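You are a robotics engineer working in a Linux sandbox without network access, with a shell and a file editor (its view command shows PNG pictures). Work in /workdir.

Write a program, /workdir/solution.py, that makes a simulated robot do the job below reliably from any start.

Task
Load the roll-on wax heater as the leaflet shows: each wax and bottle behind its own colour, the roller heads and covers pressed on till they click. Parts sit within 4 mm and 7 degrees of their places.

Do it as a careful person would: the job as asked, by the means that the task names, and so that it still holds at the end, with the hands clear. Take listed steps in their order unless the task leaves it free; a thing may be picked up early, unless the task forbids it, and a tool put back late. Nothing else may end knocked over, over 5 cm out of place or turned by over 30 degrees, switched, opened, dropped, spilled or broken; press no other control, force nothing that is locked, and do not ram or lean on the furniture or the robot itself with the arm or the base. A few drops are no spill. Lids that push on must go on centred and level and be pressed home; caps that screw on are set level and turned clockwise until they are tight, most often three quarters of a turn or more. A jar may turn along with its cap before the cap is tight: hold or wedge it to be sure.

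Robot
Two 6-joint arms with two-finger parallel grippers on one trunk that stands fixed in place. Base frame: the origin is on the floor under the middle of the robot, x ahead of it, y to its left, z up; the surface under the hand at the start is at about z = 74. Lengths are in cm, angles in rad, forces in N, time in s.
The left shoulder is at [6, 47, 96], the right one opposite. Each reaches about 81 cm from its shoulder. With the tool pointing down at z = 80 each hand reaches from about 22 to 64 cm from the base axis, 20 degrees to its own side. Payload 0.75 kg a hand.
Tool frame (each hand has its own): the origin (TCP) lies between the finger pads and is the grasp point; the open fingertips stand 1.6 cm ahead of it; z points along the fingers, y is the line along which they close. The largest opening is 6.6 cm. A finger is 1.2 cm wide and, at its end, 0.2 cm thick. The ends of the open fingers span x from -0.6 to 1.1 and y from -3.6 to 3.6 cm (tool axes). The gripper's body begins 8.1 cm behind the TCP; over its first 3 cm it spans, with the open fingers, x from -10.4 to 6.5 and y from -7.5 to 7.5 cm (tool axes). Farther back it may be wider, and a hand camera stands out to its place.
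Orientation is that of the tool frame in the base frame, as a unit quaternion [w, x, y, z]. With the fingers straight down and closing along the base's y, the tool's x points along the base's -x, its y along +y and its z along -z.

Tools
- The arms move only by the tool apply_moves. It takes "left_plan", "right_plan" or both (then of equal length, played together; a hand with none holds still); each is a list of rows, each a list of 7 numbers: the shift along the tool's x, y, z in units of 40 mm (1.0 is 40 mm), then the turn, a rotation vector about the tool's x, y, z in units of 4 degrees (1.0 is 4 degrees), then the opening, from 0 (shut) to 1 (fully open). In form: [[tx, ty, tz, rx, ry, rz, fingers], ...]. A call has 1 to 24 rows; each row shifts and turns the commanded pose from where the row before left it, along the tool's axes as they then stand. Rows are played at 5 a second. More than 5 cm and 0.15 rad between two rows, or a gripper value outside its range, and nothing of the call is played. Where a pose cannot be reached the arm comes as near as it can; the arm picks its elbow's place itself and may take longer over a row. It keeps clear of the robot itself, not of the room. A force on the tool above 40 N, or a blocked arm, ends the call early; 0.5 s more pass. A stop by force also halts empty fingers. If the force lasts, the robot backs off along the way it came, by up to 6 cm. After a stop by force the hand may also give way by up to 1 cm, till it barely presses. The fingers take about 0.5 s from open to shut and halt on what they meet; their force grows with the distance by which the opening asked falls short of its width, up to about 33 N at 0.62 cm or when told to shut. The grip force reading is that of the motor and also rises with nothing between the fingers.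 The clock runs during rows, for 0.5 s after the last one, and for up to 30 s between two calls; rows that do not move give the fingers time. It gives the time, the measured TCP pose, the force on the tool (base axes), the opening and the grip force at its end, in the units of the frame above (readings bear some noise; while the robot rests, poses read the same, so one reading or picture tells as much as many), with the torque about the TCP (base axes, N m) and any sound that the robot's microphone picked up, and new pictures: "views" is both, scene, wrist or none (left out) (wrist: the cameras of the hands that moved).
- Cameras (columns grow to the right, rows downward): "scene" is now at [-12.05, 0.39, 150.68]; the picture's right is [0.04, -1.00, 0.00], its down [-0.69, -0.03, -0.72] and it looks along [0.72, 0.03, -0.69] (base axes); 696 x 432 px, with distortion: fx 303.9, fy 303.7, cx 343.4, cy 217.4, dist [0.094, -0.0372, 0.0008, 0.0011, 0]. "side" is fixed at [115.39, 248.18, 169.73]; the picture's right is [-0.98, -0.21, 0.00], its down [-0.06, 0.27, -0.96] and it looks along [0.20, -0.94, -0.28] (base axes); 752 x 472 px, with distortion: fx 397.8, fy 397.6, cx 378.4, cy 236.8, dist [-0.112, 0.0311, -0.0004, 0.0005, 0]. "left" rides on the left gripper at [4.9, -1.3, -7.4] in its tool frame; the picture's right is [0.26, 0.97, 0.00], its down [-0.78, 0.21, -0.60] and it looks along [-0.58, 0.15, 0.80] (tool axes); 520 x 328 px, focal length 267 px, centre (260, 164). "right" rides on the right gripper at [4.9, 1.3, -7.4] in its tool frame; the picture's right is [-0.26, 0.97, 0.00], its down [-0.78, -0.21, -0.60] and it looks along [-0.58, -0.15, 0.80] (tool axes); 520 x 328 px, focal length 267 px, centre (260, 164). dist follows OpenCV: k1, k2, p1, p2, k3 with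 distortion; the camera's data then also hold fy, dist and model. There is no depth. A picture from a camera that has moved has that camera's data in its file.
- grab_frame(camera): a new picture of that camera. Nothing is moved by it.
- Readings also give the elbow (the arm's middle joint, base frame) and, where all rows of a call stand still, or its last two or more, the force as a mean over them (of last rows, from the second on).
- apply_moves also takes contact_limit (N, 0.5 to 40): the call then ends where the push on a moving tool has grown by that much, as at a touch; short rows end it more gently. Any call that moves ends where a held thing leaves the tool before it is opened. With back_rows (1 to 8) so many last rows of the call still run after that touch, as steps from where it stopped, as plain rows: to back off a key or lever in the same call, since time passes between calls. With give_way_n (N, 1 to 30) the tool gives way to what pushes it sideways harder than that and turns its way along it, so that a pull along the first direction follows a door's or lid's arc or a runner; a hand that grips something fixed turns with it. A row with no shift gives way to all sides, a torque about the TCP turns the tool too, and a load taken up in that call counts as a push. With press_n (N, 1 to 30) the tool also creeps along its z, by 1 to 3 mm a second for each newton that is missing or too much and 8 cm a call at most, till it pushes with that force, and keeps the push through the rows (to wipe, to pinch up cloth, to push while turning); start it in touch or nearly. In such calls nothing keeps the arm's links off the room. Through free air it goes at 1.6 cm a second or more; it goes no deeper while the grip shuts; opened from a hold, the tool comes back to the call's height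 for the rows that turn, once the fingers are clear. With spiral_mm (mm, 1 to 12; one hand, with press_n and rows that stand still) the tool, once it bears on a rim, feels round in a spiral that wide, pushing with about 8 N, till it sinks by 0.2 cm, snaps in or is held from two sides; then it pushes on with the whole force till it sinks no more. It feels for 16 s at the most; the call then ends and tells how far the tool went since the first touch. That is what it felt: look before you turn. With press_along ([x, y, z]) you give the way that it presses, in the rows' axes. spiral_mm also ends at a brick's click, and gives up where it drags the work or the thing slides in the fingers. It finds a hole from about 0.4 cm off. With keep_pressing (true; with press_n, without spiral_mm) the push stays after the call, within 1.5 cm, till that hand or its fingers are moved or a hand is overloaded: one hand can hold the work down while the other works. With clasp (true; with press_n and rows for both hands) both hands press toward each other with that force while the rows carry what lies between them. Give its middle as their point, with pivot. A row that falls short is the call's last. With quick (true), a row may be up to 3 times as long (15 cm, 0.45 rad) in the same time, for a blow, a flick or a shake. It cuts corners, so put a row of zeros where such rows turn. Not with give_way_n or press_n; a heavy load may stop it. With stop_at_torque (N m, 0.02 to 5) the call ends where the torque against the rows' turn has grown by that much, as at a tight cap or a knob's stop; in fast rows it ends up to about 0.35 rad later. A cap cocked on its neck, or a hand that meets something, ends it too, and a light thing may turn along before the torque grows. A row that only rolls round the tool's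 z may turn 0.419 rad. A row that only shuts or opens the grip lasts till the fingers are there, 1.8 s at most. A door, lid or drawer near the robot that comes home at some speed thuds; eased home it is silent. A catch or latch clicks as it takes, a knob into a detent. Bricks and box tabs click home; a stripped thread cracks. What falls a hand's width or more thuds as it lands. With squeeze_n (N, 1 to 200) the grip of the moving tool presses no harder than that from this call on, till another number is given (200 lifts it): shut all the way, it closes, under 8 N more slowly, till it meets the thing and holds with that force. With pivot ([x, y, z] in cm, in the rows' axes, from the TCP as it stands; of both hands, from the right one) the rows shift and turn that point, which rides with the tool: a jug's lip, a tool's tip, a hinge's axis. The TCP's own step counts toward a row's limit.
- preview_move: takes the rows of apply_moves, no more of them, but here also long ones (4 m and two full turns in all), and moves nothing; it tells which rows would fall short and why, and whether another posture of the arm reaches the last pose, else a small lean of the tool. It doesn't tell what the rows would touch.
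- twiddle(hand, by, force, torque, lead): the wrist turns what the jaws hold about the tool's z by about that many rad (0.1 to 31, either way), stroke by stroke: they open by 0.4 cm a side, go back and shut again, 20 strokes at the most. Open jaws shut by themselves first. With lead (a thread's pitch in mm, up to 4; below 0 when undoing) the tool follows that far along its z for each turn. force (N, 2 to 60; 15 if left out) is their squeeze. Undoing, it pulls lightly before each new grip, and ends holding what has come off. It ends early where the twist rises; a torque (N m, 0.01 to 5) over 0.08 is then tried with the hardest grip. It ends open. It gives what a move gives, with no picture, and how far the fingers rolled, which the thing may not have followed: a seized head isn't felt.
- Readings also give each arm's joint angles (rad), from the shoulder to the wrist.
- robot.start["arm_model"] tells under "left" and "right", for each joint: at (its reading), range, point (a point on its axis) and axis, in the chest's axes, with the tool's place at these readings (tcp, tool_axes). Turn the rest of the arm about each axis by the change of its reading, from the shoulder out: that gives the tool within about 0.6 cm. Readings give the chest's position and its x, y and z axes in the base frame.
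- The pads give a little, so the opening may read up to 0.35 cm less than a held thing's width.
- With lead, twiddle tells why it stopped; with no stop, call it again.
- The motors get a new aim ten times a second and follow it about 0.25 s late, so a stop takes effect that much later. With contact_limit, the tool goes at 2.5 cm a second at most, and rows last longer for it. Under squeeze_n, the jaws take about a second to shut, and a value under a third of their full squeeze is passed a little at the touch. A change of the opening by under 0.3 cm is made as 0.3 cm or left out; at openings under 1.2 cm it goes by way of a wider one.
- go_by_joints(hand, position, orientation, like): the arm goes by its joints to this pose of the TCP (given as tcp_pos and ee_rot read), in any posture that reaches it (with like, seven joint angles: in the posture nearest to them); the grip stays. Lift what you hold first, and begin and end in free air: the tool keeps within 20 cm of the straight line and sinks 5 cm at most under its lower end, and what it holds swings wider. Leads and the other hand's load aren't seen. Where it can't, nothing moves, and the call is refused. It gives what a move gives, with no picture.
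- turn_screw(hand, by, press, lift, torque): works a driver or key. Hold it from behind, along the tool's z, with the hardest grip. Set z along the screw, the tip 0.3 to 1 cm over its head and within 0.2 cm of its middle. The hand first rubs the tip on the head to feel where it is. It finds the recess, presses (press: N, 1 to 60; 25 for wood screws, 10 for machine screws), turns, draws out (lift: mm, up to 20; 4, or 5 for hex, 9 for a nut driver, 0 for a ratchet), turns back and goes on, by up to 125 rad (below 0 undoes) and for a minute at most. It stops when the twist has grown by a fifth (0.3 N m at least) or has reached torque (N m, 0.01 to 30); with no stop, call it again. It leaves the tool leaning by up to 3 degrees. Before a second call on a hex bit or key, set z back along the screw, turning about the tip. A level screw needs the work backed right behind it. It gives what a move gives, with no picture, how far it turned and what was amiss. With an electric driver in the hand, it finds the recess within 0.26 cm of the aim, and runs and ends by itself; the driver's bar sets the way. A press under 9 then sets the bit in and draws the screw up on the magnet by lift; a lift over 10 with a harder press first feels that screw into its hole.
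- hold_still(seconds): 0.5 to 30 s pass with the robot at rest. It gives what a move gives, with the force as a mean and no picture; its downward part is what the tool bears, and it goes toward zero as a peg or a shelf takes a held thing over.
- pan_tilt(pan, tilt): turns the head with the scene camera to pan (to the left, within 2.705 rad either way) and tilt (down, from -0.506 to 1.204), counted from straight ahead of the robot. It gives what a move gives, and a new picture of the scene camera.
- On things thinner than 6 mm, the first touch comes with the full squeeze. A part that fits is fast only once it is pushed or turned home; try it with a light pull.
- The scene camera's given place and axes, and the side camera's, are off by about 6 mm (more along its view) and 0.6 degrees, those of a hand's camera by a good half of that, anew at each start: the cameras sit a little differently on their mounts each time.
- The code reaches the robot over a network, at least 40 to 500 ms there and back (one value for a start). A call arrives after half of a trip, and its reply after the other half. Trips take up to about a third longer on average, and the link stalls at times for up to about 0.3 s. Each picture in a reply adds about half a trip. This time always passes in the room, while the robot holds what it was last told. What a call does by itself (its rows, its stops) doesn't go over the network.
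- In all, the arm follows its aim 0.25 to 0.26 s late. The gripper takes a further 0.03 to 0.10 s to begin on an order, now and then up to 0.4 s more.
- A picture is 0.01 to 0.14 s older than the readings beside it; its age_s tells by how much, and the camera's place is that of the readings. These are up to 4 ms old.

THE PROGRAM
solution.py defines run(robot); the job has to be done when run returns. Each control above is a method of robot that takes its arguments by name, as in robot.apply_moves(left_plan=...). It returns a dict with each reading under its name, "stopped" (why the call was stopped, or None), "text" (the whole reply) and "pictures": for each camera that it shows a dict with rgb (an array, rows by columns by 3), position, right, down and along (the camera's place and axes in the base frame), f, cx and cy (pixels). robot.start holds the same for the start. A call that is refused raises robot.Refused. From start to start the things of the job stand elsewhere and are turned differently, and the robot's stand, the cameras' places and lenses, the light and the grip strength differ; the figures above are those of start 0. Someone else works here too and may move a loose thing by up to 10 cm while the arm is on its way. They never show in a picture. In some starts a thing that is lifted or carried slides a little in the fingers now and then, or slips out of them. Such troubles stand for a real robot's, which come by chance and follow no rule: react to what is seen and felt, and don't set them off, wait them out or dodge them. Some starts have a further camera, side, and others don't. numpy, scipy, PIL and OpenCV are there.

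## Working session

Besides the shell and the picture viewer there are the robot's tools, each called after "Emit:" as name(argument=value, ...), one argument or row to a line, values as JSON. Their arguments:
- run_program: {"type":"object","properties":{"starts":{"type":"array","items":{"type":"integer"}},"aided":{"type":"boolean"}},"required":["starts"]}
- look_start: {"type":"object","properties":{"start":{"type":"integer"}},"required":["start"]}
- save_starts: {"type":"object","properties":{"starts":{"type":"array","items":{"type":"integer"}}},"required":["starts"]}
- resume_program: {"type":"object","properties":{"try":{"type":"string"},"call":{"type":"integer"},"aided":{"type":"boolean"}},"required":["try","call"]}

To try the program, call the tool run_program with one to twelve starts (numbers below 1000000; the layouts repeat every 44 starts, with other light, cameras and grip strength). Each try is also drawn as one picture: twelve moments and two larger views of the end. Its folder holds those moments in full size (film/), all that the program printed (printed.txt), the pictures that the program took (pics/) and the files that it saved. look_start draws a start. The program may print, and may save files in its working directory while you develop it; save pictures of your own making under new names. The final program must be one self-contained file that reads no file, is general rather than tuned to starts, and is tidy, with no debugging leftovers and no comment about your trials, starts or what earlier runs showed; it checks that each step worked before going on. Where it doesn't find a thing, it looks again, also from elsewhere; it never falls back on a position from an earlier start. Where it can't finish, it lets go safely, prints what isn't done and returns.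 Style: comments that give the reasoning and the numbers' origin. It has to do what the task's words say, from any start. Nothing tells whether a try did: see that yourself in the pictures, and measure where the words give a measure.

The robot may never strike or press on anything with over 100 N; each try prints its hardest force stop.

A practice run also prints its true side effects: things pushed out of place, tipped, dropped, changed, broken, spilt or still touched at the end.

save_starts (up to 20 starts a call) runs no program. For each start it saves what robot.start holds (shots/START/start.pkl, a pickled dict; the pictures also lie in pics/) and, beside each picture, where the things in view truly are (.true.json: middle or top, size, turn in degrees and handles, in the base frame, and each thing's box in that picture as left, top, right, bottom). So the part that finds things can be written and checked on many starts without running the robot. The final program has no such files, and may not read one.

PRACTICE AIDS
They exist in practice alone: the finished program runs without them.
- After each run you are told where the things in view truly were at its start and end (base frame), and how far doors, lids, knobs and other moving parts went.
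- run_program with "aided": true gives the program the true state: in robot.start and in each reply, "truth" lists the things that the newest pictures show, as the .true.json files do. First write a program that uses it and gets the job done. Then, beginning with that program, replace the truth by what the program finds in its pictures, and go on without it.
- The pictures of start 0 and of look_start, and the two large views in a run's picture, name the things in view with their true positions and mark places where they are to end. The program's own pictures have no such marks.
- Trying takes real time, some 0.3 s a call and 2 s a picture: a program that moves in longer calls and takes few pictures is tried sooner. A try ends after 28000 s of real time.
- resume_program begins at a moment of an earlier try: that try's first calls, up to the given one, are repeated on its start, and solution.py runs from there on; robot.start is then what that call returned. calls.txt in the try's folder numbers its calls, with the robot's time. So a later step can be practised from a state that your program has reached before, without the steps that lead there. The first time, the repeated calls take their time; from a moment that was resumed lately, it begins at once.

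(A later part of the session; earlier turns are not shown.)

```bash
cd /workdir; sed -n 1,200p runs/026_start10/debug.txt | grep -n "#12[4-9]\|#13[0-9]\|#41[0-9]" | cut -c1-250; ls runs/026_start10/pics | sed -n 40,70p; cat tmp/dbg.py
```

```text
62:#124 SEAT honey cartridge t 379.4 cpu 95
63:  #124 seize plan right [61.20 -34.22 79.71] lean 0 tool tilt 25 w 2.4/4.2 true [63.0, -34.0, 79.7] tilt 0 yaw -85.0
64:  #125 confirm False [('[61.20 -34.22 79.71]', True)]
66:  #128-130 inspect [62.51 -34.72 79.54] lean 0 sc 0.82 -> [62.43 -34.70 79.64] lean 0 sup 0.81 true [63.0, -34.0, 79.7] tilt 0 yaw -85.0
67:  #130 seize plan right [62.43 -34.70 79.64] lean 0 tool tilt 25 w 2.4/4.2 true [63.0, -34.0, 79.7] tilt 0 yaw -85.0
68:  #131 confirm False [('[62.43 -34.70 79.64]', True)]
70:#133 dock [27.26 1.44 74.00] -89.7 [([28.2, 0.7, 75.7], -90.0)]
71:  #136-138 inspect [62.50 -34.70 79.56] lean 1 sc 0.65 -> [62.43 -34.73 79.67] lean 0 sup 0.80 true [63.0, -34.0, 79.7] tilt 0 yaw -85.0
72:  #138 seize plan right [62.43 -34.73 79.67] lean 0 tool tilt 25 w 2.4/4.2 true [63.0, -34.0, 79.7] tilt 0 yaw -85.0
73:  #139 confirm False [('[62.43 -34.73 79.67]', True)]
054_left.png
056_left.json
056_left.png
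067_scene.json
067_scene.png
068_left.json
068_left.png
071_left.json
071_left.png
072_left.json
072_left.png
081_right.json
081_right.png
083_right.json
083_right.png
089_right.json
089_right.png
097_right.json
097_right.png
099_right.json
099_right.png
101_left.json
101_left.png
102_left.json
102_left.png
111_right.json
111_right.png
114_right.json
114_right.png
120_right.json
120_right.png


import time
LOG=open('debug.txt','w')
def say(*a): print(*a,file=LOG,flush=True)
def f2(v): return '['+' '.join('%.2f'%x for x in np.ravel(v))+']'
def tw(t): return 'r'+f2(np.degrees(t[:3]))+' p'+f2(t[3:])
def truth_rel(W,part,goalp=None):
    T=W.robot.truth
    if not T: return ''
    d=[t for t in T if 'dock' in t['name']]
    c=[t for t in T if shape_of(t['name']) and np.allclose(shape_of(t['name']).size,part.shape.size)]
    if not d or not c: return ''
    t=min(c,key=lambda t:np.linalg.norm(t['centre']-part.middle)); D=standing(*d[0]['centre'][:2],TABLE,d[0]['yaw'])
    return 'true mid %s yaw %.0f tilt %.0f'%(f2(D.inverse().carry(t['centre'])),wrap(t['yaw']-d[0]['yaw'],180),t['tilt'])
def rel(W,b):
    P=W.dock.pose.inverse()*b.pose
    return 'mid %s foot %s yaw %.1f lean %.1f sup %.2f/%d'%(f2(P.carry((0,0,b.shape.size[2]/2))),f2(P.p),wrap(P.yaw,180),P.lean,b.support,b.shown)
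def overlay(view,bodies,screens,sc=2):
    im=cv2.resize((255*(view.rgb[:,:,::-1]/255.)**.8).astype('u1'),None,fx=sc,fy=sc,interpolation=cv2.INTER_CUBIC)
    for b in bodies:
        t=Trace(view,b,[*bodies,*screens])
        if not len(t): continue
        t.search(3); w=t.misfit(.7)[2]
        for p,a,k in zip(t.pixels,t.along,w):
            p=(p+.5)*sc-.5
            cv2.line(im,tuple(((p-a*1.5)*8).astype(int)),tuple(((p+a*1.5)*8).astype(int)),(0,255,255) if k>.5 else (0,0,255),1,cv2.LINE_AA,3)
    return im[::-1,::-1]
def wrapm(cls,name):
    def deco(f):
        old=getattr(cls,name); setattr(cls,name,lambda *a,**k:f(old,*a,**k)); return f
    return deco
@wrapm(Loader,'measure')
def _(old,W,views,part,screens,*a,**k):
    if SINGLE and len(views)>1:
        for v in views:
            keep=[(b,b.pose) for b in W.loaded]; b=Body(part.shape,part.pose,part.spread); b.prior=part.prior
            if part in W.loaded: continue
            old(W,[copy.copy(v)],b,screens,*a,**k); say('      single',rel(W,b))
            for x,p in keep: x.pose=p
    before=part.pose
    r=old(W,views,part,screens,*a,**k)
    say(f'   #{len(W.robot.log)} v{len(views)}',rel(W,part),truth_rel(W,part),'| chg',tw(part.pose.twist_from(before)))
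    bodies=list({id(x):x for x in [part,*W.loaded]}.values())
    cv2.imwrite('m%04d.jpg'%len(W.robot.log),np.hstack([overlay(v,bodies,screens) for v in views]))
    P=lambda p:(p.p,p.R)
    (lambda x:0)((len(W.robot.log),[(v.rgb,P(v.frame),P(v.mount),v.focal,v.centre,np.packbits(v.free)) for v in views],[(b.shape.size,b.shape.spots[:1],P(b.pose)) for b in bodies],[(b.shape.size,b.shape.blocks,P(b.pose)) for b in screens]))
    return r
@wrapm(Surveyor,'confirm')
def _(old,W,hand,reply,part):
    b=part.pose
    try: old(W,hand,reply,part)
    except Trouble: say(f'  #{len(W.robot.log)} confirm False',[(f2(x.middle),x is part) for x in W.loose if x.astray]); raise
    say(f'  #{len(W.robot.log)} confirm True',tw(part.pose.twist_from(b)),'err',f2(hand.error[0]),f2(np.degrees(rotvec(hand.error[1]))))
def near_truth(W,part):
    c=[t for t in W.robot.truth if shape_of(t['name']) and np.allclose(shape_of(t['name']).size,part.shape.size)]
    if not c: return ''
    t=min(c,key=lambda t:np.linalg.norm(t['centre']-part.middle)); return 'true %s tilt %s yaw %s'%(t['centre'],t['tilt'],t['yaw'])
@wrapm(Taker,'seize')
def _(old,W,part,grip,plan):
    t=part.pose*grip.tool
    say(f'  #{len(W.robot.log)} seize',plan.func.__name__,grip.hand.name,f2(part.middle),'lean %.0f tool tilt %.0f w %.1f/%.1f'%(part.pose.lean,180-t.lean,grip.width,grip.opening),near_truth(W,part))
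    return old(W,part,grip,plan)
@wrapm(Taker,'set_down')
def _(old,W,hand):
    part=hand.held; old(W,hand); say(f'  #{len(W.robot.log)} set down',f2(part.middle),'lean %.0f'%part.pose.lean)
@wrapm(Surveyor,'inspect')
def _(old,W,hand,guess,stray):
    n=len(W.robot.log); r=old(W,hand,guess,stray)
    say(f'  #{n}-{len(W.robot.log)} inspect',f2(guess.middle),'lean %.0f sc %.2f ->'%(guess.pose.lean,guess.score),r and f2(r.middle)+' lean %.0f sup %.2f'%(r.pose.lean,r.support),near_truth(W,r or guess)); return r
_examine=examine; KEPT=[0]
def examine(views,shape,place,screens):
    P=lambda p:(p.p,p.R); KEPT[0]+=1
    pickle.dump(([(v.rgb,P(v.frame),P(v.prior),P(v.mount),v.spread,v.focal,v.centre,v.free) for v in views],shape.size,shape.spots[:1],place,[(b.shape.size,b.shape.spots[:1],P(b.pose)) for b in screens],TRUTH()),open('ex%02d.pkl'%KEPT[0],'wb'))
    r=_examine(views,shape,place,screens)
    cv2.imwrite('ex%02d.jpg'%KEPT[0],np.hstack([cv2.resize(v.rgb[::-1,::-1,::-1],None,fx=1,fy=1) for v in views])); return r
@wrapm(Arm,'play')
def _(old,h,*a,**k):
    try: r=old(h,*a,**k)
    except Trouble as e: say(f'  #{len(h.robot.log)} TROUBLE',e,h.robot.last['text'][:300].split('time:')[0]); raise
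    extra={k:v for k,v in r.items() if 'sound' in k or 'hear' in k}
    if (VERBOSE and h.held) or extra or 'click' in r['text']: say(f'      #{len(h.robot.log)} {h.name[0]} miss',tw(h.read.twist_from(h.aim)),'F',f2(h.force),'w',h.width,extra or '')
    return r
@wrapm(Surveyor,'find_dock')
def _(old,W,*a,**k):
    old(W,*a,**k); say(f'#{len(W.robot.log)} dock',f2(W.dock.pose.p),'%.1f'%W.dock.pose.yaw,[(t['centre'],t['yaw']) for t in W.robot.truth if 'dock' in t['name']])
SINGLE=False; VERBOSE=True; SHOTS=[]
def snapshot(W):
    P=lambda p:(p.p.tolist(),p.R.tolist())
    idx=lambda b:[i for i,x in enumerate(W.seats) if x.kind.shape is b.shape][0]
    return dict(aisle=float(W.aisle),model=W.robot.start['arm_model'],dock=P(W.dock.pose),loose=[(idx(b),P(b.pose),0,float(getattr(b,'score',1))) for b in W.loose],
        seats=[(x.part and P(x.part.pose),x.done) for x in W.seats],
        hands=[(P(h.mount),float(h.mount_support),[e.tolist() for e in h.error],[(q.tolist(),[x.tolist() for x in e]) for q,e in h.errors],h.lag.tolist(),P(h.command),P(h.aim)) for h in W.hands])
def restore(robot,S):
    robot.start=dict(robot.start,arm_model=S['model'],pictures=dict(left=None,right=None)); robot.last=robot.start
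    cal=Hand.calibrate; Hand.calibrate=lambda h,p:None; W=JOB(robot); Hand.calibrate=cal
    W.dock=Body(dock_shape(),Pose(*S['dock'])); W.aisle=S.get('aisle',0)
    for i,p,f,sc in S['loose']:
        b=Body(W.seats[i].kind.shape,Pose(*p),W.STANDING); b.finder=W.hands[f]; b.score=sc; W.loose.append(b)
    for x,(p,d) in zip(W.seats,S['seats']):
        if p: x.part=Body(x.kind.shape,Pose(*p),sigmas(0.2,0.7,0.04,0.03))
        x.done=d
    A=np.array
    for h,(m,ms,e,es,lag,c,a) in zip(W.hands,S['hands']):
        h.mount=Pose(*m); h.mount_support=ms; h.error=tuple(map(A,e)); h.errors=[(A(q),tuple(map(A,x))) for q,x in es]; h.lag=A(lag); h.command=Pose(*c); h.aim=Pose(*a)
    return W
STATE=None; JOB=Job
def work(robot):
    global TRUTH; TRUTH=lambda:robot.truth
    try:
        if STATE: W=restore(robot,STATE)
        else:
            W=Job(robot)
            if not W.prepare(): return
        PRE(W)
        for seat in 2*W.seats[FIRST:NSEATS]:
            if seat.done or (seat.after and not seat.after.done): continue
            say(f'#{len(robot.log)} SEAT',seat.name,'t',robot.last['time'],'cpu %.0f'%time.process_time())
            open('state_%s.txt'%seat.name.replace(' ','_'),'w').write(repr((robot.last['time'],snapshot(W))))
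            if seat.after is None or seat.after.done: W.fill(seat)
            if not seat.done and STOP: break
        W.let_go()
        for h in W.hands: W.park(h)
        _print('not done:',[x.name for x in W.seats[FIRST:NSEATS] if not x.done])
    except Exception as e:
        import traceback; say(traceback.format_exc()); print(repr(e))
FIRST=0; PRE=lambda W:None
NSEATS=14; STOP=True
_print=print
def print(*a,**k):
    if 'file' not in k: say('!!!',*a)
    _print(*a,**k)
@wrapm(Surveyor,'survey')
def _(old,W):
    old(W); say(f'#{len(W.robot.log)} survey',[(f2(b.pose.p[:2]),round(float(b.score),2)) for b in W.loose],'missing',sum(W.missing().values()))
```

```bash
cd /workdir; cat src/c_seek.py
```

```text
def attitudes(shape, step, fallen):
    """The ways that a shape can stand, or also lie, at yaws `step` degrees apart."""
    upright = [turn(EZ, yaw) for yaw in range(0, 1 if shape.round else 180, step)]
    return upright + [turn(EZ, yaw) @ R for R in shape.rests[1:] for yaw in range(0, 360, step) if fallen]


def seeds(view, shape, centre, reach, fallen):
    """Places on the table that cover all where the picture has the shape's colours."""
    shifts = grid(EX, EY, reach, 0.7)
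    # Beyond the work area lie the leaflet and the floor, whose colours are those of the parts.
    shifts = shifts[np.all((centre + shifts >= AREA[0]) & (centre + shifts <= AREA[1]), axis=1)]
    scores = np.zeros(len(shifts))
    for R in attitudes(shape, 45, fallen) if len(shifts) else ():
        rows = np.c_[shape.resting(R, centre).carry(shape.spots[:, :3]), shape.spots[:, 3], np.ones(len(shape.spots))]
        scores = np.maximum(scores, look_up(view, view.colour_maps, rows, shifts))
    places = []
    while len(places) < 20 and scores.max(initial=0) > 0.35:
        best = shifts[np.argmax(scores)]
        places.append(centre + best)
        scores[np.linalg.norm(shifts - best, axis=1) < 3] = 0
    return places


def seek(view, shape, poses, reach, screens=(), spread=sigmas(0.7, 8, 1.0, 0.1), tries=1):
    """The best of these poses of a shape, shifted level by up to `reach`: a fitted, rated body."""
    guesses = [Body(shape, pose, spread) for pose in poses]
    distance = np.linalg.norm(guesses[0].middle - view.camera.p)
    small = view.reduced(distance)
    shifts = grid(EX, EY, reach, 1.5 * distance / small.focal[0])
    for body in guesses:
        edges, colours = scan(small, [body], [body, *screens], shifts, least=0.4)
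        best = np.argmax(edges + 0.6 * colours)
        body.pose = body.prior = body.pose.shifted(shifts[best])
        body.score = edges[best] + 0.6 * colours[best]
    guesses = sorted(guesses, key=lambda b: -b.score)[:tries]
    for body in guesses:
        still = copy.copy(view)
        still.prior, still.spread = view.frame, sigmas(0.01, 0.01, 0.01, 0.01)
        fit([still], [body], screens, (2.5, 1.6, 1.0) if small.width == view.width else (4, 2.5, 1.6, 1.0))
        rate(view, body, screens)
    return max(guesses, key=lambda b: b.score)


def examine(views, shape, place, screens):
    """The best pose near a place for a part that may have fallen over; `real` if it is there.

    Where no attitude of rest fits, it may be propped on something: the best is then jostled."""
    loose, chance = sigmas(5, 8, 1.0, 0.5), np.random.default_rng(0)

    def judged(pose):
        body, trials = Body(shape, pose, loose), [copy.copy(view) for view in views]
        for trial in trials:
            lock(trial, [body], screens, reach=1.5, rolls=[0], tries=1)
        fit(trials, [body], screens, (3, 2, 1.3, 1))
        ratings = []
        for trial in trials:
            rate(trial, body, screens)
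            ratings.append((body.edges, body.colours))
        body.edges, body.colours = np.mean(ratings, 0)
        # The rim of a tray or the leaflet's print can bring these two shares up to 1.0 together.
        body.real = body.support + body.edges > 1.04 and body.shown > 50 and body.colours > 0.3
        return body

    best = max((judged(seek(view, shape, [shape.resting(turn(EZ, yaw) @ R, place) for yaw in range(0, 360, 15)],
                            3.5, screens, loose, 3).pose) for view in views for R in shape.rests), key=merit)
    for _ in range(12):
        if best.real or best.colours < 0.5:
            break
        poses = [shape.resting(turn(chance.normal(size=3), chance.uniform(0, 50)) @ best.pose.R,
                               np.r_[best.middle[:2], place[2] + chance.uniform(0, 0.8)]) for _ in range(30)]
        best = max([best] + [judged(seek(view, shape, poses, 2.5, screens, loose, 3).pose) for view in views], key=merit)
    return best


def refind(view, bodies, screens, spread, reach=2.5, tries=6):
    """Fits standing bodies, whose places are some cm off together, and a view that leans by degrees.

    From above, a part is a nest of like rectangles that a fit easily mistakes for each other. So
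    it starts from several guesses, and that one wins whose edges are there most and missed least."""
    start, guesses = view.frame, []
    distance = min(np.linalg.norm(b.middle - view.camera.p) for b in bodies)
    shifts = grid(EX, EY, reach, 1.5 * distance / view.reduced(distance).focal[0])
    for lean, yaw in itertools.product(((0, 0), (3, 0), (-3, 0), (0, 3), (0, -3)), (0, 3.5, -3.5)):
        view.frame = start.moved(np.r_[np.radians([*lean, yaw]), 0, 0, 0])
        edges, colours = scan(view.reduced(distance), bodies, [*bodies, *screens], shifts, least=0.4)
        best = np.argmax(edges + 0.3 * colours)
        guesses.append((edges[best] + 0.3 * colours[best], view.frame, shifts[best]))
    results = []
    for _, view.frame, shift in sorted(guesses, key=lambda g: -g[0])[:tries]:
        seen = [Body(b.shape, b.pose.shifted(shift), spread) for b in bodies]
        fit([view], seen, screens, (5, 3.5, 2.3, 1.5, 1))
        results.append((sum(map(merit, seen)), view.frame, seen))
    _, view.frame, seen = max(results, key=lambda r: r[0])
    for _ in range(2):
        for k, body in enumerate(seen):
            if body.support < 0.75:
                poses = [Pose(body.pose.p, turn(EZ, yaw) @ body.pose.R) for yaw in (0, -5, 5)]
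                again = seek(view, body.shape, poses, 1.5, [*seen[:k], *seen[k + 1:], *screens])
                again.spread = spread
                seen[k] = max(body, again, key=merit)
        fit([view], seen, screens, (2.3, 1.5, 1, 0.8))
    for k, body in enumerate(seen):
        rate(view, body, [*seen[:k], *seen[k + 1:], *screens])
    return seen


def rate(view, body, screens):
    """Leaves on a fitted body a score, and `real`: whether both its edges and colours are there."""
    small = view.reduced(np.linalg.norm(body.middle - view.camera.p))
    body.edges, body.colours = (s[0] for s in scan(small, [body], [body, *screens], np.zeros((1, 3))))
    # A corner of a thing matches by chance more easily than the whole of it.
    body.score = (body.edges + 0.5 * body.colours) * body.shown / (body.shown + 12)
    body.real = body.score > 0.45 and body.edges > 0.25 and body.colours > 0.3
    return body.real


def detect(view, shapes, centre, reach, known=(), fallen=False):
    """All things of these shapes that stand, or also lie, within reach of a place; best first.

    What mostly shares its pixels, or its ground, with a better or known thing is a part of that."""
    kept, taken = [], np.zeros_like(view.free, np.uint8)
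    for body in known:
        taken |= view.patch(body.corners)

    def best_at(shape, place):
        poses = [shape.resting(R, np.r_[place[:2], centre[2]]) for R in attitudes(shape, 15, fallen)]
        return seek(view, shape, poses, 2.8, [*known, *kept], tries=3 if fallen else 1)

    found = [best_at(shape, place) for shape in shapes for place in seeds(view, shape, centre, reach, fallen)]
    for body in sorted(found, key=lambda b: -b.score):
        if body.score < 0.35 or any(clash(body, other) for other in [*kept, *known]):
            continue
        if (view.patch(body.corners) & taken).any():
            # The things found since may hide a part of this one.
            body = best_at(body.shape, body.middle)
        own = view.patch(body.corners) * view.free
        if body.real and (own & taken).sum() < 0.7 * own.sum() \
                and not any(clash(body, other) for other in [*kept, *known]):
            kept.append(body)
            taken |= own
    return kept


def clash(a, b):
    """Whether two resting bodies are nearer than real things can be, give or take a centimetre."""
    outlines = [cv2.convexHull(np.float32(x.corners[:, :2])) for x in (a, b)]
    return cv2.intersectConvexConvex(*outlines)[0] > min(map(cv2.contourArea, outlines)) / 4 \
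        or np.linalg.norm((a.middle - b.middle)[:2]) < (a.shape.size[1] + b.shape.size[1]) / 2 + 0.6
```

```bash
cd /workdir; sed -n 122,133p runs/026_start10/calls.txt | cut -c1-200; ls runs/026_start10/pics | grep png | tr '\n' ' '; cat tmp/spy.py; cat tmp/rp.py; cat tmp/x7.py
```

```text
122 367.2 s apply_moves
123 375.6 s apply_moves
124 379.4 s apply_moves
125 386.0 s apply_moves
126 387.7 s apply_moves
127 391.6 s apply_moves
128 395.2 s apply_moves
129 405.3 s apply_moves
130 409.1 s apply_moves
131 414.7 s apply_moves
132 419.4 s apply_moves
133 420.5 s pan_tilt
000_left.png 000_right.png 000_scene.png 000_side.png 004_scene.png 005_left.png 007_left.png 008_left.png 010_left.png 014_right.png 015_right.png 017_right.png 019_right.png 023_left.png 025_left.png 037_scene.png 038_left.png 040_left.png 053_scene.png 054_left.png 056_left.png 067_scene.png 068_left.png 071_left.png 072_left.png 081_right.png 083_right.png 089_right.png 097_right.png 099_right.png 101_left.png 102_left.png 111_right.png 114_right.png 120_right.png 130_right.png 132_right.png 134_left.png 137_left.png 138_left.png 140_left.png 141_left.png 142_left.png 153_scene.png 154_left.png 155_left.png 156_left.png 158_left.png 159_right.png 162_right.png 163_right.png 165_right.png 166_right.png 168_scene.png 169_left.png 171_right.png 172_right.png 174_right.png 175_right.png 177_scene.png 178_left.png 180_right.png 181_right.png 183_right.png 184_right.png 186_scene.png 187_left.png 189_right.png 190_right.png 192_right.png 193_right.png 195_scene.png 196_left.png 198_right.png 199_right.png 201_right.png 202_right.png 204_scene.png 205_left.png 207_right.png 208_right.png 209_right.png 211_right.png 212_right.png 213_right.png 214_right.png 215_right.png 216_right.png 217_right.png 227_right.png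 228_right.png 229_right.png 230_right.png 231_right.png 232_right.png 234_right.png 235_right.png 236_right.png 237_right.png 238_right.png 249_right.png 250_right.png 251_right.png 252_right.png 253_right.png 260_left.png 262_left.png 267_left.png 281_left.png 284_left.png 286_right.png 287_right.png 292_left.png 294_left.png 299_left.png 307_left.png 309_left.png 310_left.png 311_left.png 317_right.png 319_right.png 321_left.png 326_right.png 328_right.png 329_left.png 332_right.png 334_right.png 335_left.png 337_right.png 339_right.png 340_left.png 348_right.png 350_right.png 351_left.png 352_left.png 353_left.png 354_left.png 355_left.png 361_right.png 363_right.png 369_right.png 376_right.png 378_right.png 386_right.png 388_right.png 397_right.png 399_right.png 407_right.png 409_right.png 412_left.png 413_left.png 421_right.png 423_right.png 427_right.png 434_right.png 436_right.png 437_right.png 438_right.png 446_left.png 448_left.png 453_left.png 460_left.png 462_left.png 463_right.png 464_right.png 472_left.png 474_left.png 479_left.png 493_left.png 495_left.png 497_right.png 498_right.png 499_right.png 510_right.png 511_right.png 512_right.png 513_right.png 514_right.png 515_right.png 516_right.png 522_left.png 524_left.png 529_left.png 539_left.png 541_left.png 542_left.png 543_left.png 554_left.png 555_left.png 556_left.png 557_left.png 558_left.png 565_right.png 567_right.png 568_left.png 573_right.png 575_right.png 576_left.png 579_right.png 581_right.png 582_left.png 589_right.png 591_right.png 

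import pickle
np.set_printoptions(precision=2,suppress=True,linewidth=200)
class Spy:
    def __init__(s,robot): s.r=robot; s.start=robot.start; s.Refused=robot.Refused; s.log=[]; s.file=open('log.pkl','wb'); s.tag=''; s.last=robot.start; s.truth=robot.start.get('truth',[])
    def __getattr__(s,n):
        def f(**k):
            r=getattr(s.r,n)(**k); pickle.dump(dict(r,tag=s.tag,call=n,args=k),s.file); s.file.flush(); s.log.append(n); s.last=r if 'time' in r else s.last; s.truth=r.get('truth') or s.truth; return r
        return f
def shape_of(name):
    if 'dock' in name: return dock_shape()
    if 'piece' in name: return piece_shape()
    if 'cartridge' in name: return cartridge_shape(name.split()[0])
    if 'roller' in name: return head_shape()
    if 'cover' in name: return cover_shape()
    if 'bottle' in name: return bottle_shape('blue' if 'clean' in name else 'purple')
def run(robot):
    robot=Spy(robot)
    work(robot)
exec(open('/workdir/tmp/dev.py').read())
def replay(run,seat):
    W,log=restored(run,seat)
    t,S=eval(open(f'/workdir/runs/{run}/state_{seat}.txt').read())
    idx=[i for i,r in enumerate(log) if r.get('time')==t]
    class Replay:
        def __init__(s): s.i=idx[-1]+1 if idx else 0; s.Refused=Exception
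        def __getattr__(s,n):
            def f(**k):
                while log[s.i]['call']!=n: s.i+=1
                r=log[s.i]; s.i+=1; s.last=r; return r
            return f
    W.robot=Replay()
    for h in W.hands: h.robot=W.robot
    return W,log
oldv=Hand.view
def v(h,r=None):
    h.lastview=oldv(h,r); return h.lastview
Hand.view=v
def f2(v): return '['+' '.join('%.2f'%x for x in np.ravel(v))+']'
def tw(t): return 'r'+f2(np.degrees(t[:3]))+' p'+f2(t[3:])
def seat_of(W,name): return [x for x in W.seats if x.name==name.replace('_',' ')][0]
NSEATS=14; STOP=False
DROPPED=set()
@wrapm(Loader,'put')
def _(old,W,hand,seat):
    k=W.seats.index(seat); seed=int(abs(W.hands[0].mount.p[0])*1e5); rng=np.random.default_rng(seed+k)
    if k in DROPPED or k not in DROPS(seed): return old(W,hand,seat)
    DROPPED.add(k); part=hand.held; st=W.setting(hand,seat,hand.hold,2)
    if not st: return old(W,hand,seat)
    W.park(W.other(hand))
    first=W.raised(hand,st[1].shifted((seat.kind.over+1)*EZ)*hand.hold.inverse(),2.0)
    way=hand.between(hand.pose,first,3); j=int(rng.uniform(0.1,0.62)*len(way))
    lift=max(0,max(2.5-W.room(hand,p) for p in way[:j+3]))*2.5
    way=[hand.pulled_in(p.shifted(lift*EZ)) for p in way]
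    W.travel(hand,way[max(j-2,0)])
    rows=[]
    for i in range(4):
        p=hand.command.shifted(way[j+i-1].p-way[max(j+i-2,0)].p); step=hand.command.inverse()*p
        rows.append([*map(float,step.p/4),0,0,0,0.0 if i<1 else (part.shape.size[1]+0.5)/WIDEST]); hand.command=p
    r=W.robot.apply_moves(**{hand.name+'_plan':rows},views='none'); hand.note(r); hand.aim=hand.read
    if r['stopped']: hand.command=hand.read
    hand.grip(0); say('DROP',seat.name,f2((hand.pose*hand.hold).p),r.get('heard'))
    raise Trouble('injected drop')
DROPS=lambda seed:[(0,3,6,9,12,7),(1,4,7,10,13,5),(2,5,8,11,9,6)][seed%3]
```

```bash
cd /workdir; python3 -c "
import cv2,numpy as np
ims=[cv2.imread(f'runs/026_start10/pics/{n}_right.png')[::-1,::-1] for n in (159,162,166,175)]
cv2.imwrite('tmp/a.png',np.vstack([np.hstack(ims[:2]),np.hstack(ims[2:])]))"; cat tmp/dev.py | head -80
```

```text
import pickle,json,sys,time,glob
for f in ('a_geom','b_shapes','b_parts','c_view','c_seek','d_arm','e_eye','f_table','g_survey','h_dock','h_take','i_load','j_job','spy'): exec(open(f'/workdir/{"tmp" if f=="spy" else "src"}/{f}.py').read())
def tool(r,h):
    q=r[h+'_ee_rot']; return Pose(r[h+'_tcp_pos'],Rotation.from_quat([*q[1:],q[0]]).as_matrix())
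def draw(view,bodies,sc=3,crop=None,flip=True,text='',gamma=.8,screens=()):
    im=cv2.resize((255*(view.rgb[:,:,::-1]/255.)**gamma).astype('u1'),None,fx=sc,fy=sc,interpolation=cv2.INTER_CUBIC)
    for b in bodies:
        t=Trace(view,b,[*bodies,*screens])
        if not len(t): continue
        t.search(3); w=t.misfit(.7)[2]
        for p,a,k in zip(t.pixels,t.along,w):
            p=(p+.5)*sc-.5
            cv2.line(im,tuple(((p-a*2)*8).astype(int)),tuple(((p+a*2)*8).astype(int)),(0,255,255) if k>.5 else (0,0,255),1,cv2.LINE_AA,3)
    if flip: im=im[::-1,::-1]
    if crop: x,y,w,h=[int(c*sc) for c in crop]; im=im[y:y+h,x:x+w]
    im=np.ascontiguousarray(im); cv2.putText(im,text,(5,20),0,.6,(0,255,255),1)
    return im
def mont(ims,nc,name='/workdir/tmp/a.png'):
    H=max(i.shape[0] for i in ims);W=max(i.shape[1] for i in ims)
    ims=[cv2.copyMakeBorder(i,0,H-i.shape[0],0,W-i.shape[1],0) for i in ims]
    while len(ims)%nc: ims.append(ims[0]*0)
    cv2.imwrite(name,np.vstack([np.hstack(ims[i:i+nc]) for i in range(0,len(ims),nc)]))
def truth_of(s):
    T={}
    for f in glob.glob(f'/workdir/shots/{s}/pics/*.true.json'):
        for t in json.load(open(f))['things']: T[(t['name'],tuple(t['centre']))]=t
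    return list(T.values())
class Dummy:
    def __init__(s,start): s.start=start
def sweep_views(s,run='008'):
    st=pickle.load(open(f'/workdir/shots/{s}/start.pkl','rb')); rob=Dummy(st)
    H={n:Hand(rob,n) for n in ('left','right')}
    for n,h in H.items(): h.calibrate(st['pictures'][n])
    V=[];T={}
    for r in pickle.load(open(f'/workdir/runs/{run}_start{s}/log.pkl','rb')):
        for n in r.get('pictures',{}):
            H[n].note(r); V.append(H[n].view(r))
            for t in r.get('truth',[]): T[(t['name'],tuple(np.round(t['centre'][:2],0)))]=t
    return H,V,list(T.values())
def true_bodies(T):
    B=[]
    for t in T:
        if shape_of(t['name']):
            b=Body(shape_of(t['name']),standing(*t['centre'][:2],t['foot_top_z'][0],t['yaw'])); b.name=t['name']; B.append(b)
    return B
def restored(run,seat):
    src=open('/workdir/tmp/dbg.py').read(); a=src.index('def restore('); b=src.index('STATE=None')
    g=dict(globals(),JOB=globals().get('Job',Loader)); exec(src[a:b],g)
    t,S=eval(open(f'/workdir/runs/{run}/state_{seat}.txt').read())
    log=load_log(run)
    st=pickle.load(open('/workdir/shots/0/start.pkl','rb'))
    r=[r for r in log if r.get('time')==t][-1]
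    return g['restore'](Dummy(dict(st,**{k:v for k,v in r.items() if k!='pictures'})),S),log
def load_log(run):
    f=open(f'/workdir/runs/{run}/log.pkl','rb'); L=[]
    while True:
        try: x=pickle.load(f)
        except Exception: return L
        if isinstance(x,list): return x
        L.append(x)
```

View /workdir/tmp/a.png

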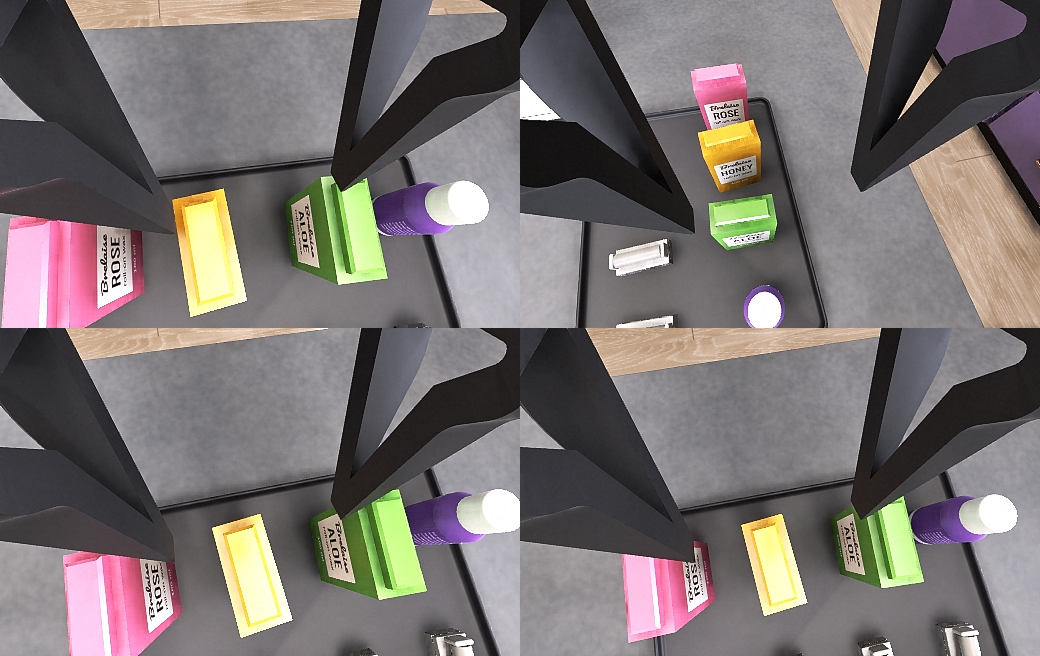

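```bash
cd /workdir; cat src/c_view.py
```

```text
# ------------------------------------------------------------------ vision
# Middle and half width of the hues (degrees) of the first five COLOURS, measured on the parts.
HUES = ((205, 22), (42, 17), (335, 22), (105, 30), (270, 24))


class View:
    """One picture. `frame` is the tool (or head camera) it was taken from; a fit corrects it."""

    def __init__(self, picture, frame, spread, mask=None):
        self.rgb = picture["rgb"]
        self.image = self.rgb.astype(np.float32)
        self.height, self.width = self.rgb.shape[:2]
        self.focal = np.array([picture["f"], picture.get("fy", picture["f"])])
        # The given centre counts from the picture's corner, an array's index from a pixel's middle.
        self.centre = np.array([picture["cx"], picture["cy"]]) - 0.5
        self.dist = np.array(picture.get("dist", np.zeros(5)), float)
        axes = Rotation.from_matrix(np.array([picture[k] for k in ("right", "down", "along")]).T)
        self.read = frame
        self.mount = frame.inverse() * Pose(picture["position"], axes.as_matrix())
        self.frame = self.prior = frame
        self.spread, self.reductions = spread, {}
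        self.free = np.ones((self.height, self.width), bool) if mask is None else mask

    @property
    def camera(self):
        return self.frame * self.mount

    @property
    def inner(self):
        """The free pixels without the picture's border, which stands for all that lies outside."""
        return np.pad(self.free[1:-1, 1:-1], 1)

    def reduced(self, distance):
        """This view with pixels of about 1.5 mm at that distance, if its own are much finer."""
        k = int(np.clip(round(0.15 * self.focal[0] / distance), 1, 3))
        if k not in self.reductions:
            small = copy.copy(self)
            small.__dict__.pop("edge_maps", None), small.__dict__.pop("colour_maps", None)
            small.height, small.width = self.height // k, self.width // k
            small.image = cv2.resize(self.image[:small.height * k, :small.width * k],
                                     (small.width, small.height), interpolation=cv2.INTER_AREA)
            small.free = self.free[k // 2::k, k // 2::k][:small.height, :small.width]
            small.focal, small.centre = self.focal / k, (self.centre + 0.5) / k - 0.5
            self.reductions[k] = small
        self.reductions[k].frame = self.frame
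        return self.reductions[k]

    def project(self, points):
        """Pixels and depths of points in the base frame."""
        local = self.camera.inverse().carry(points)
        xy = local[..., :2] / np.maximum(local[..., 2:], 0.1)
        if self.dist.any():
            k1, k2, p1, p2, k3 = self.dist[:5]
            x, y = xy[..., 0], xy[..., 1]
            r2 = np.minimum(x * x + y * y, 2.5)
            scale = 1 + r2 * (k1 + r2 * (k2 + r2 * k3))
            xy = np.stack([x * scale + 2 * p1 * x * y + p2 * (r2 + 2 * x * x),
                           y * scale + p1 * (r2 + 2 * y * y) + 2 * p2 * x * y], -1)
        return xy * self.focal + self.centre, local[..., 2]

    def slopes(self, points):
        """How the pixels change with the points: one 2 x 3 matrix each."""
        pixels, _ = self.project(points)
        return np.stack([self.project(points + 0.01 * e)[0] - pixels for e in np.eye(3)], -1) / 0.01

    def ground(self, pixels, z):
        """Where the rays of these pixels meet the level z."""
        flat = (np.asarray(pixels, float).reshape(-1, 1, 2) - self.centre) / self.focal
        xy = cv2.undistortPoints(flat, np.eye(3), self.dist).reshape(-1, 2)
        camera = self.camera
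        rays = np.c_[xy, np.ones(len(xy))] @ camera.R.T
        return camera.p + rays * ((z - camera.p[2]) / rays[:, 2:])

    def sees(self, pixels, depth, margin=3):
        """Which projected points are inside the picture and clear of the hand's own fingers."""
        x, y = np.round(pixels[..., 0]).astype(int), np.round(pixels[..., 1]).astype(int)
        inside = (depth > 2) & (x >= margin) & (y >= margin) \
            & (x < self.width - margin) & (y < self.height - margin)
        return inside & self.free[np.clip(y, 0, self.height - 1), np.clip(x, 0, self.width - 1)]

    def patch(self, points):
        """The pixels within the outline of these points."""
        mask = np.zeros((self.height, self.width), np.uint8)
        pixels = np.clip(self.project(points)[0], -5000, 5000).round().astype(np.int32)
        return cv2.fillConvexPoly(mask, cv2.convexHull(pixels), 1)

    @cached_property
    def edge_maps(self):
        """For each of 16 directions, how much like an edge across it each pixel's surroundings are."""
        smooth = cv2.GaussianBlur(self.image, (0, 0), 0.9)
        gx, gy = (cv2.Sobel(smooth, cv2.CV_32F, dx, 1 - dx) / 8 for dx in (1, 0))
        xx, yy, xy = (cv2.GaussianBlur(m.mean(2), (0, 0), 0.7) for m in (gx * gx, gy * gy, gx * gy))
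        strength = np.hypot(xx - yy, 2 * xy)
        angle = 0.5 * np.arctan2(2 * xy, xx - yy)
        # Strong and faint edges count alike from 3 grey levels a pixel on; only ridges count.
        ridge = strength / np.maximum(cv2.dilate(strength, np.ones((3, 3), np.uint8)), 1e-3)
        edge = strength / (strength + 3.0 ** 2) * ridge ** 2
        maps = []
        for k in range(16):
            match = edge * np.cos(angle - k * np.pi / 16) ** 24
            match = cv2.GaussianBlur(cv2.dilate(match, np.ones((3, 3), np.uint8)), (0, 0), 1.2)
            # Print and clutter have edges everywhere, which is no evidence of this one.
            maps.append(match - 0.7 * cv2.blur(match, (25, 25)))
        return np.array(maps) * self.inner

    @cached_property
    def colour_maps(self):
        """For each of COLOURS, how much like it each pixel is (0 to 1)."""
        smooth = cv2.GaussianBlur(self.image, (0, 0), 0.7)
        # The table and the fingers are grey and fill most of a picture: they give the colour cast.
        plain = smooth[::4, ::4].reshape(-1, 3) + 1
        plain = plain[(np.ptp(plain, axis=1) < 0.3 * plain.max(1)) & (plain.max(1) > 40) & (plain.max(1) < 235)]
        if len(plain):
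            smooth = smooth / np.median(plain / plain.mean(1, keepdims=True), 0).astype(np.float32)
        hue, saturation, value = cv2.split(cv2.cvtColor(smooth, cv2.COLOR_RGB2HSV))
        vivid = np.clip((saturation - 0.12) / 0.12, 0, 1) * np.clip((saturation * value - 10) / 10, 0, 1)
        maps = [vivid * np.clip((width - np.abs(wrap(hue - middle))) / 8 + 0.5, 0, 1) for middle, width in HUES]
        # Pale is brighter than the table, or than the ground around it where that is a dark tray.
        around = cv2.medianBlur(np.clip(value, 0, 255).astype(np.uint8), 41)
        level = np.clip(around, 50, max(np.median(value), 50))
        pale = (1 - vivid) * np.clip((value / level - 1.05) / 0.35, 0, 1)
        maps += [pale, 1 - pale]
        # The clear covers only tint what is behind them: green falls 2 to 15 % short of red and blue.
        red, green, blue = cv2.split(smooth)
        tint = ((red + blue) / 2 - green) / (value + 10)
        lilac = np.clip(np.minimum(tint - 0.01, 0.2 - tint) / 0.025, 0, 1) * (blue > green)
        # Where they mirror a lamp they are white instead.
        maps.append(np.maximum(lilac, 0.7 * pale))
        # The broad face of a hand piece is purple, but washed out like that where it is turned up.
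        maps.append(np.maximum(maps[COLOURS.index("purple")], 0.8 * np.maximum(lilac, pale)))
        return np.array(maps, np.float32) * self.inner

    def sample(self, pixels, image=None):
        """Interpolated values at an array of pixels."""
        image = self.image if image is None else image
        flat = pixels.reshape(len(pixels), -1, 2).astype(np.float32)
        values = cv2.remap(image, flat[..., 0], flat[..., 1], cv2.INTER_CUBIC,
                           borderMode=cv2.BORDER_REPLICATE)
        return values.reshape(pixels.shape[:-1] + image.shape[2:])


class Body:
    """A shape with its present best pose, and how far that may be off (None: taken as it is)."""

    def __init__(self, shape, pose, spread=None):
        self.shape, self.pose, self.prior, self.spread = shape, pose, pose, spread
        self.astray = False

    @property
    def middle(self):
        return self.pose.carry((0, 0, self.shape.size[2] / 2))

    @property
    def corners(self):
        return self.pose.carry(self.shape.size * list(itertools.product((-0.5, 0.5), (-0.5, 0.5), (0, 1))))


def gap(movers, obstacles, enough=5.0):
    """The least distance between two sets of bodies, or `enough` if it is more."""
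    for a, b in itertools.product(movers, obstacles):
        reach = (np.linalg.norm(a.shape.size) + np.linalg.norm(b.shape.size)) / 2
        if np.linalg.norm(a.middle - b.middle) < reach + enough:
            enough = min(enough, *(x.shape.distance((x.pose.inverse() * y.pose).carry(y.shape.hull))
                                   for x, y in ((a, b), (b, a))))
    return enough


def in_sight(eye, points, owner, bodies):
    """Which points of `owner` no body hides. Clear plastic hides only its own far edges."""
    keep = np.ones(len(points), bool)
    for body in bodies:
        back = body.pose.inverse()
        # A hand hides nothing from its own camera beyond what that picture's mask covers.
        if (body is owner or not body.shape.clear) and not (body.shape.hand and np.linalg.norm(back.carry(eye)) < 11):
            keep[keep] = ~body.shape.hides(back.carry(eye), back.carry(points[keep]))
    return keep


class Trace:
    """The edges of one body that one view can see, and the picture's steps across them."""
    STEP = 0.5

    def __init__(self, view, body, bodies):
        self.view, self.body = view, body
        eye = view.camera.p
        rows = body.shape.edges(body.pose.inverse().carry(eye))
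        points = body.pose.carry(rows[:, :3])
        keep = view.sees(*view.project(points))
        self.index = np.flatnonzero(keep)
        rows, points = rows[keep], points[keep]
        keep = in_sight(eye, points, body, bodies)
        rows, points, self.index = rows[keep], points[keep], self.index[keep]
        slopes = view.slopes(points)
        along = np.einsum("nij,nj->ni", slopes, rows[:, 3:6] @ body.pose.R.T)
        side = np.einsum("nij,nj->ni", slopes, rows[:, 6:9] @ body.pose.R.T)
        self.local = rows[:, :3]
        self.pixels = view.project(points)[0]
        self.length = np.linalg.norm(along, axis=1) * body.shape.spacing
        self.along = unit(along)
        self.normal = self.along[:, ::-1] * (1, -1)
        self.contrast = rows[:, 9] * np.sign((side * self.normal).sum(1))
        # A sample that is foreshortened to a few pixels tells less than a long one.
        self.weight = rows[:, 10] * np.clip(self.length / 6, 0, 1)

    def __len__(self):
        return len(self.local)

    def search(self, reach):
        """Finds the steps of colour within `reach` pixels of each sample, to a part of a pixel."""
        offsets = np.arange(-reach - 1.5, reach + 1.51, self.STEP)
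        taps = np.linspace(-0.5, 0.5, 5)[:, None] * np.clip(self.length, 3, 12)[:, None, None]
        grid = self.pixels[:, None, None] + taps[:, :, None] * self.along[:, None, None] \
            + offsets[:, None] * self.normal[:, None, None]
        profile = self.view.sample(grid).mean(1)
        change = (profile[:, 3:] + profile[:, 2:-1] - profile[:, 1:-2] - profile[:, :-3]) / 2
        bright = change.mean(2)
        strength = np.sqrt((change ** 2).mean(2))
        left, mid, right = strength[:, :-2], strength[:, 1:-1], strength[:, 2:]
        peak = (mid > left) & (mid >= right) & (bright[:, 1:-1] * self.contrast[:, None] >= 0)
        between = 0.5 * (left - right) / np.minimum(left - 2 * mid + right, -1e-6)
        self.found = (offsets[2:-3] + self.STEP / 2) + self.STEP * np.clip(between, -0.5, 0.5)
        # Grain gives steps of some 3 grey levels; beside a strong step, a weak one is its halo.
        nearby = cv2.dilate(mid, np.ones((1, 11), np.uint8))
        self.belief = peak * mid ** 2 / (mid ** 2 + 7.0 ** 2) * (mid / np.maximum(nearby, 1e-3)) ** 2

    def misfit(self, blur):
        """For each sample: how far the likeliest step lies from the model's edge, and its worth."""
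        points = self.body.pose.carry(self.local)
        at = ((self.view.project(points)[0] - self.pixels) * self.normal).sum(1)
        miss = self.found - at[:, None]
        odds = self.belief * np.exp(-0.5 * (miss / blur) ** 2)
        total = odds.sum(1)
        return points, (odds * miss).sum(1) / np.maximum(total, 1e-9), total / (total + 0.15)


def fit(views, bodies, screens=(), blurs=(3, 2, 1.3, 0.8)):
    """Moves the views and the free bodies till the model's edges lie on the pictures' steps.

    Gauss-Newton on all twists at once, each held to its prior by its spread. `blurs` is how many
    pixels a step may lie off in each round; `screens` only hide.
    Leaves on each body `shown`, the amount of its visible edges, and `support`, the share found."""
    free = [b for b in bodies if b.spread is not None]
    slot = {id(x): slice(6 * k, 6 * k + 6) for k, x in enumerate(list(views) + free)}
    stiffness = np.concatenate([1 / x.spread ** 2 for x in list(views) + free])
    traces = []

    def add(view, body, points, slopes, miss, weight):
        J = np.zeros((len(miss), len(stiffness)))
        J[:, slot[id(view)]] = -np.c_[np.cross(points - view.frame.p, slopes), slopes]
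        if body.spread is not None:
            J[:, slot[id(body)]] = np.c_[np.cross(points - body.pose.p, slopes), slopes]
        return J.T @ (J * weight[:, None]), J.T @ (weight * miss)

    for blur in blurs:
        traces = [t for t in (Trace(v, b, [*bodies, *screens]) for v in views for b in bodies) if len(t)]
        for t in traces:
            t.search(2.5 * blur + 1)
        for _ in range(4):
            A = np.diag(stiffness)
            b = -stiffness * np.concatenate([v.frame.twist_from(v.prior) for v in views]
                                            + [x.pose.twist_from(x.prior) for x in free])
            terms = []
            for t in traces:
                points, miss, worth = t.misfit(blur)
                slopes = np.einsum("ni,nij->nj", t.normal, t.view.slopes(points))
                # Neighbouring samples err together, so each counts as if it were 1.5 blurs off.
                terms.append(add(t.view, t.body, points, slopes, miss, worth * t.weight / (1.5 * blur) ** 2))
            for dA, db in terms:
                A, b = A + dA, b + db
            step = np.linalg.solve(A, b)
            for v in views:
                v.frame = v.frame.moved(step[slot[id(v)]])
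            for x in free:
                x.pose = x.pose.moved(step[slot[id(x)]])
    for body in bodies:
        mine = [t for t in traces if t.body is body]
        body.shown = sum(t.weight.sum() for t in mine)
        body.support = sum((t.misfit(0.7)[2] * t.weight).sum() for t in mine) / max(body.shown, 1e-9)


def merit(body):
    """A third of a fitted body's edge samples meet some step of the picture by chance."""
    return (body.support - 0.35) * body.shown


def look_up(view, maps, rows, shifts):
    """The weighted mean of the maps at points (rows: point, map's number, weight), for each shift."""
    rows = rows[::1 + len(rows) // 200]
    pixels = view.project((rows[:, :3] + shifts[:, None]).astype(np.float32))[0]
    x = np.clip(pixels[..., 0] + 0.5, 0, view.width - 1).astype(int)
    y = np.clip(pixels[..., 1] + 0.5, 0, view.height - 1).astype(int)
    return maps[rows[:, 3].astype(int), y, x] @ rows[:, 4] / max(rows[:, 4].sum(), 3)


def scan(view, movers, bodies, shifts, least=0.0):
    """How well the picture shows the movers at each of these shifts: (edges, colours), 0 to 1.

    A sample that a shift takes out of sight counts as not found. Edges are looked up only where
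    the colours reach the share `least` of their best, which saves most of the work."""
    eye = view.camera.p
    edges, colours = [], []
    for body in movers:
        t = Trace(view, body, bodies)
        direction = np.round(np.arctan2(t.normal[:, 1], t.normal[:, 0]) * 16 / np.pi).astype(int) % 16
        edges.append(np.c_[body.pose.carry(t.local), direction, t.weight])
        points = body.pose.carry(body.shape.spots[:, :3])
        keep = view.sees(*view.project(points)) & in_sight(eye, points, body, bodies)
        colours.append(np.c_[points, body.shape.spots[:, 3], np.ones(len(points))][keep])
    colours = look_up(view, view.colour_maps, np.vstack(colours), shifts)
    likely, scores = colours >= least * colours.max(), np.zeros(len(shifts))
    scores[likely] = look_up(view, view.edge_maps, np.vstack(edges), shifts[likely])
    return scores, colours


def grid(u, v, reach, step):
    """Shifts along the directions u and v, on a disc."""
    ticks = np.arange(-int(reach / step), int(reach / step) + 1) * step
    a, b = (m.ravel() for m in np.meshgrid(ticks, ticks))
    keep = np.hypot(a, b) <= reach
    return a[keep, None] * u + b[keep, None] * v


def lock(view, bodies, screens=(), reach=2.0, rolls=(0, -2.5, 2.5, -5, 5), tries=2):
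    """Corrects a view whose place is some cm and degrees off, against bodies taken as they are.

    `screens` only hide. Gives the share of the bodies' visible edges that the picture shows."""
    start, camera = view.frame, view.camera
    fixed = [Body(b.shape, b.pose) for b in bodies]
    distance = min(np.linalg.norm(b.middle - camera.p) for b in bodies)
    guesses = []
    for roll in rolls:
        view.frame = Pose(camera.p, turn(camera.R[:, 2], roll) @ camera.R) * view.mount.inverse()
        small = view.reduced(distance)
        shifts = grid(camera.R[:, 0], camera.R[:, 1], reach, 1.5 * distance / small.focal[0])
        edges, colours = scan(small, fixed, fixed + list(screens), shifts)
        best = np.argmax(edges + 0.5 * colours)
        guesses.append((edges[best] + 0.5 * colours[best], view.frame.shifted(-shifts[best])))
    results = []
    for _, view.frame in [(0, start), *sorted(guesses, key=lambda g: -g[0])[:tries]]:
        fit([view], fixed, screens, (3.5, 2.5, 1.6, 1.0))
        found = sum(b.support * b.shown for b in fixed)
        results.append((sum(map(merit, fixed)), found / max(sum(b.shown for b in fixed), 5), view.frame))
    _, support, view.frame = max(results, key=lambda r: r[0])
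    return support
```

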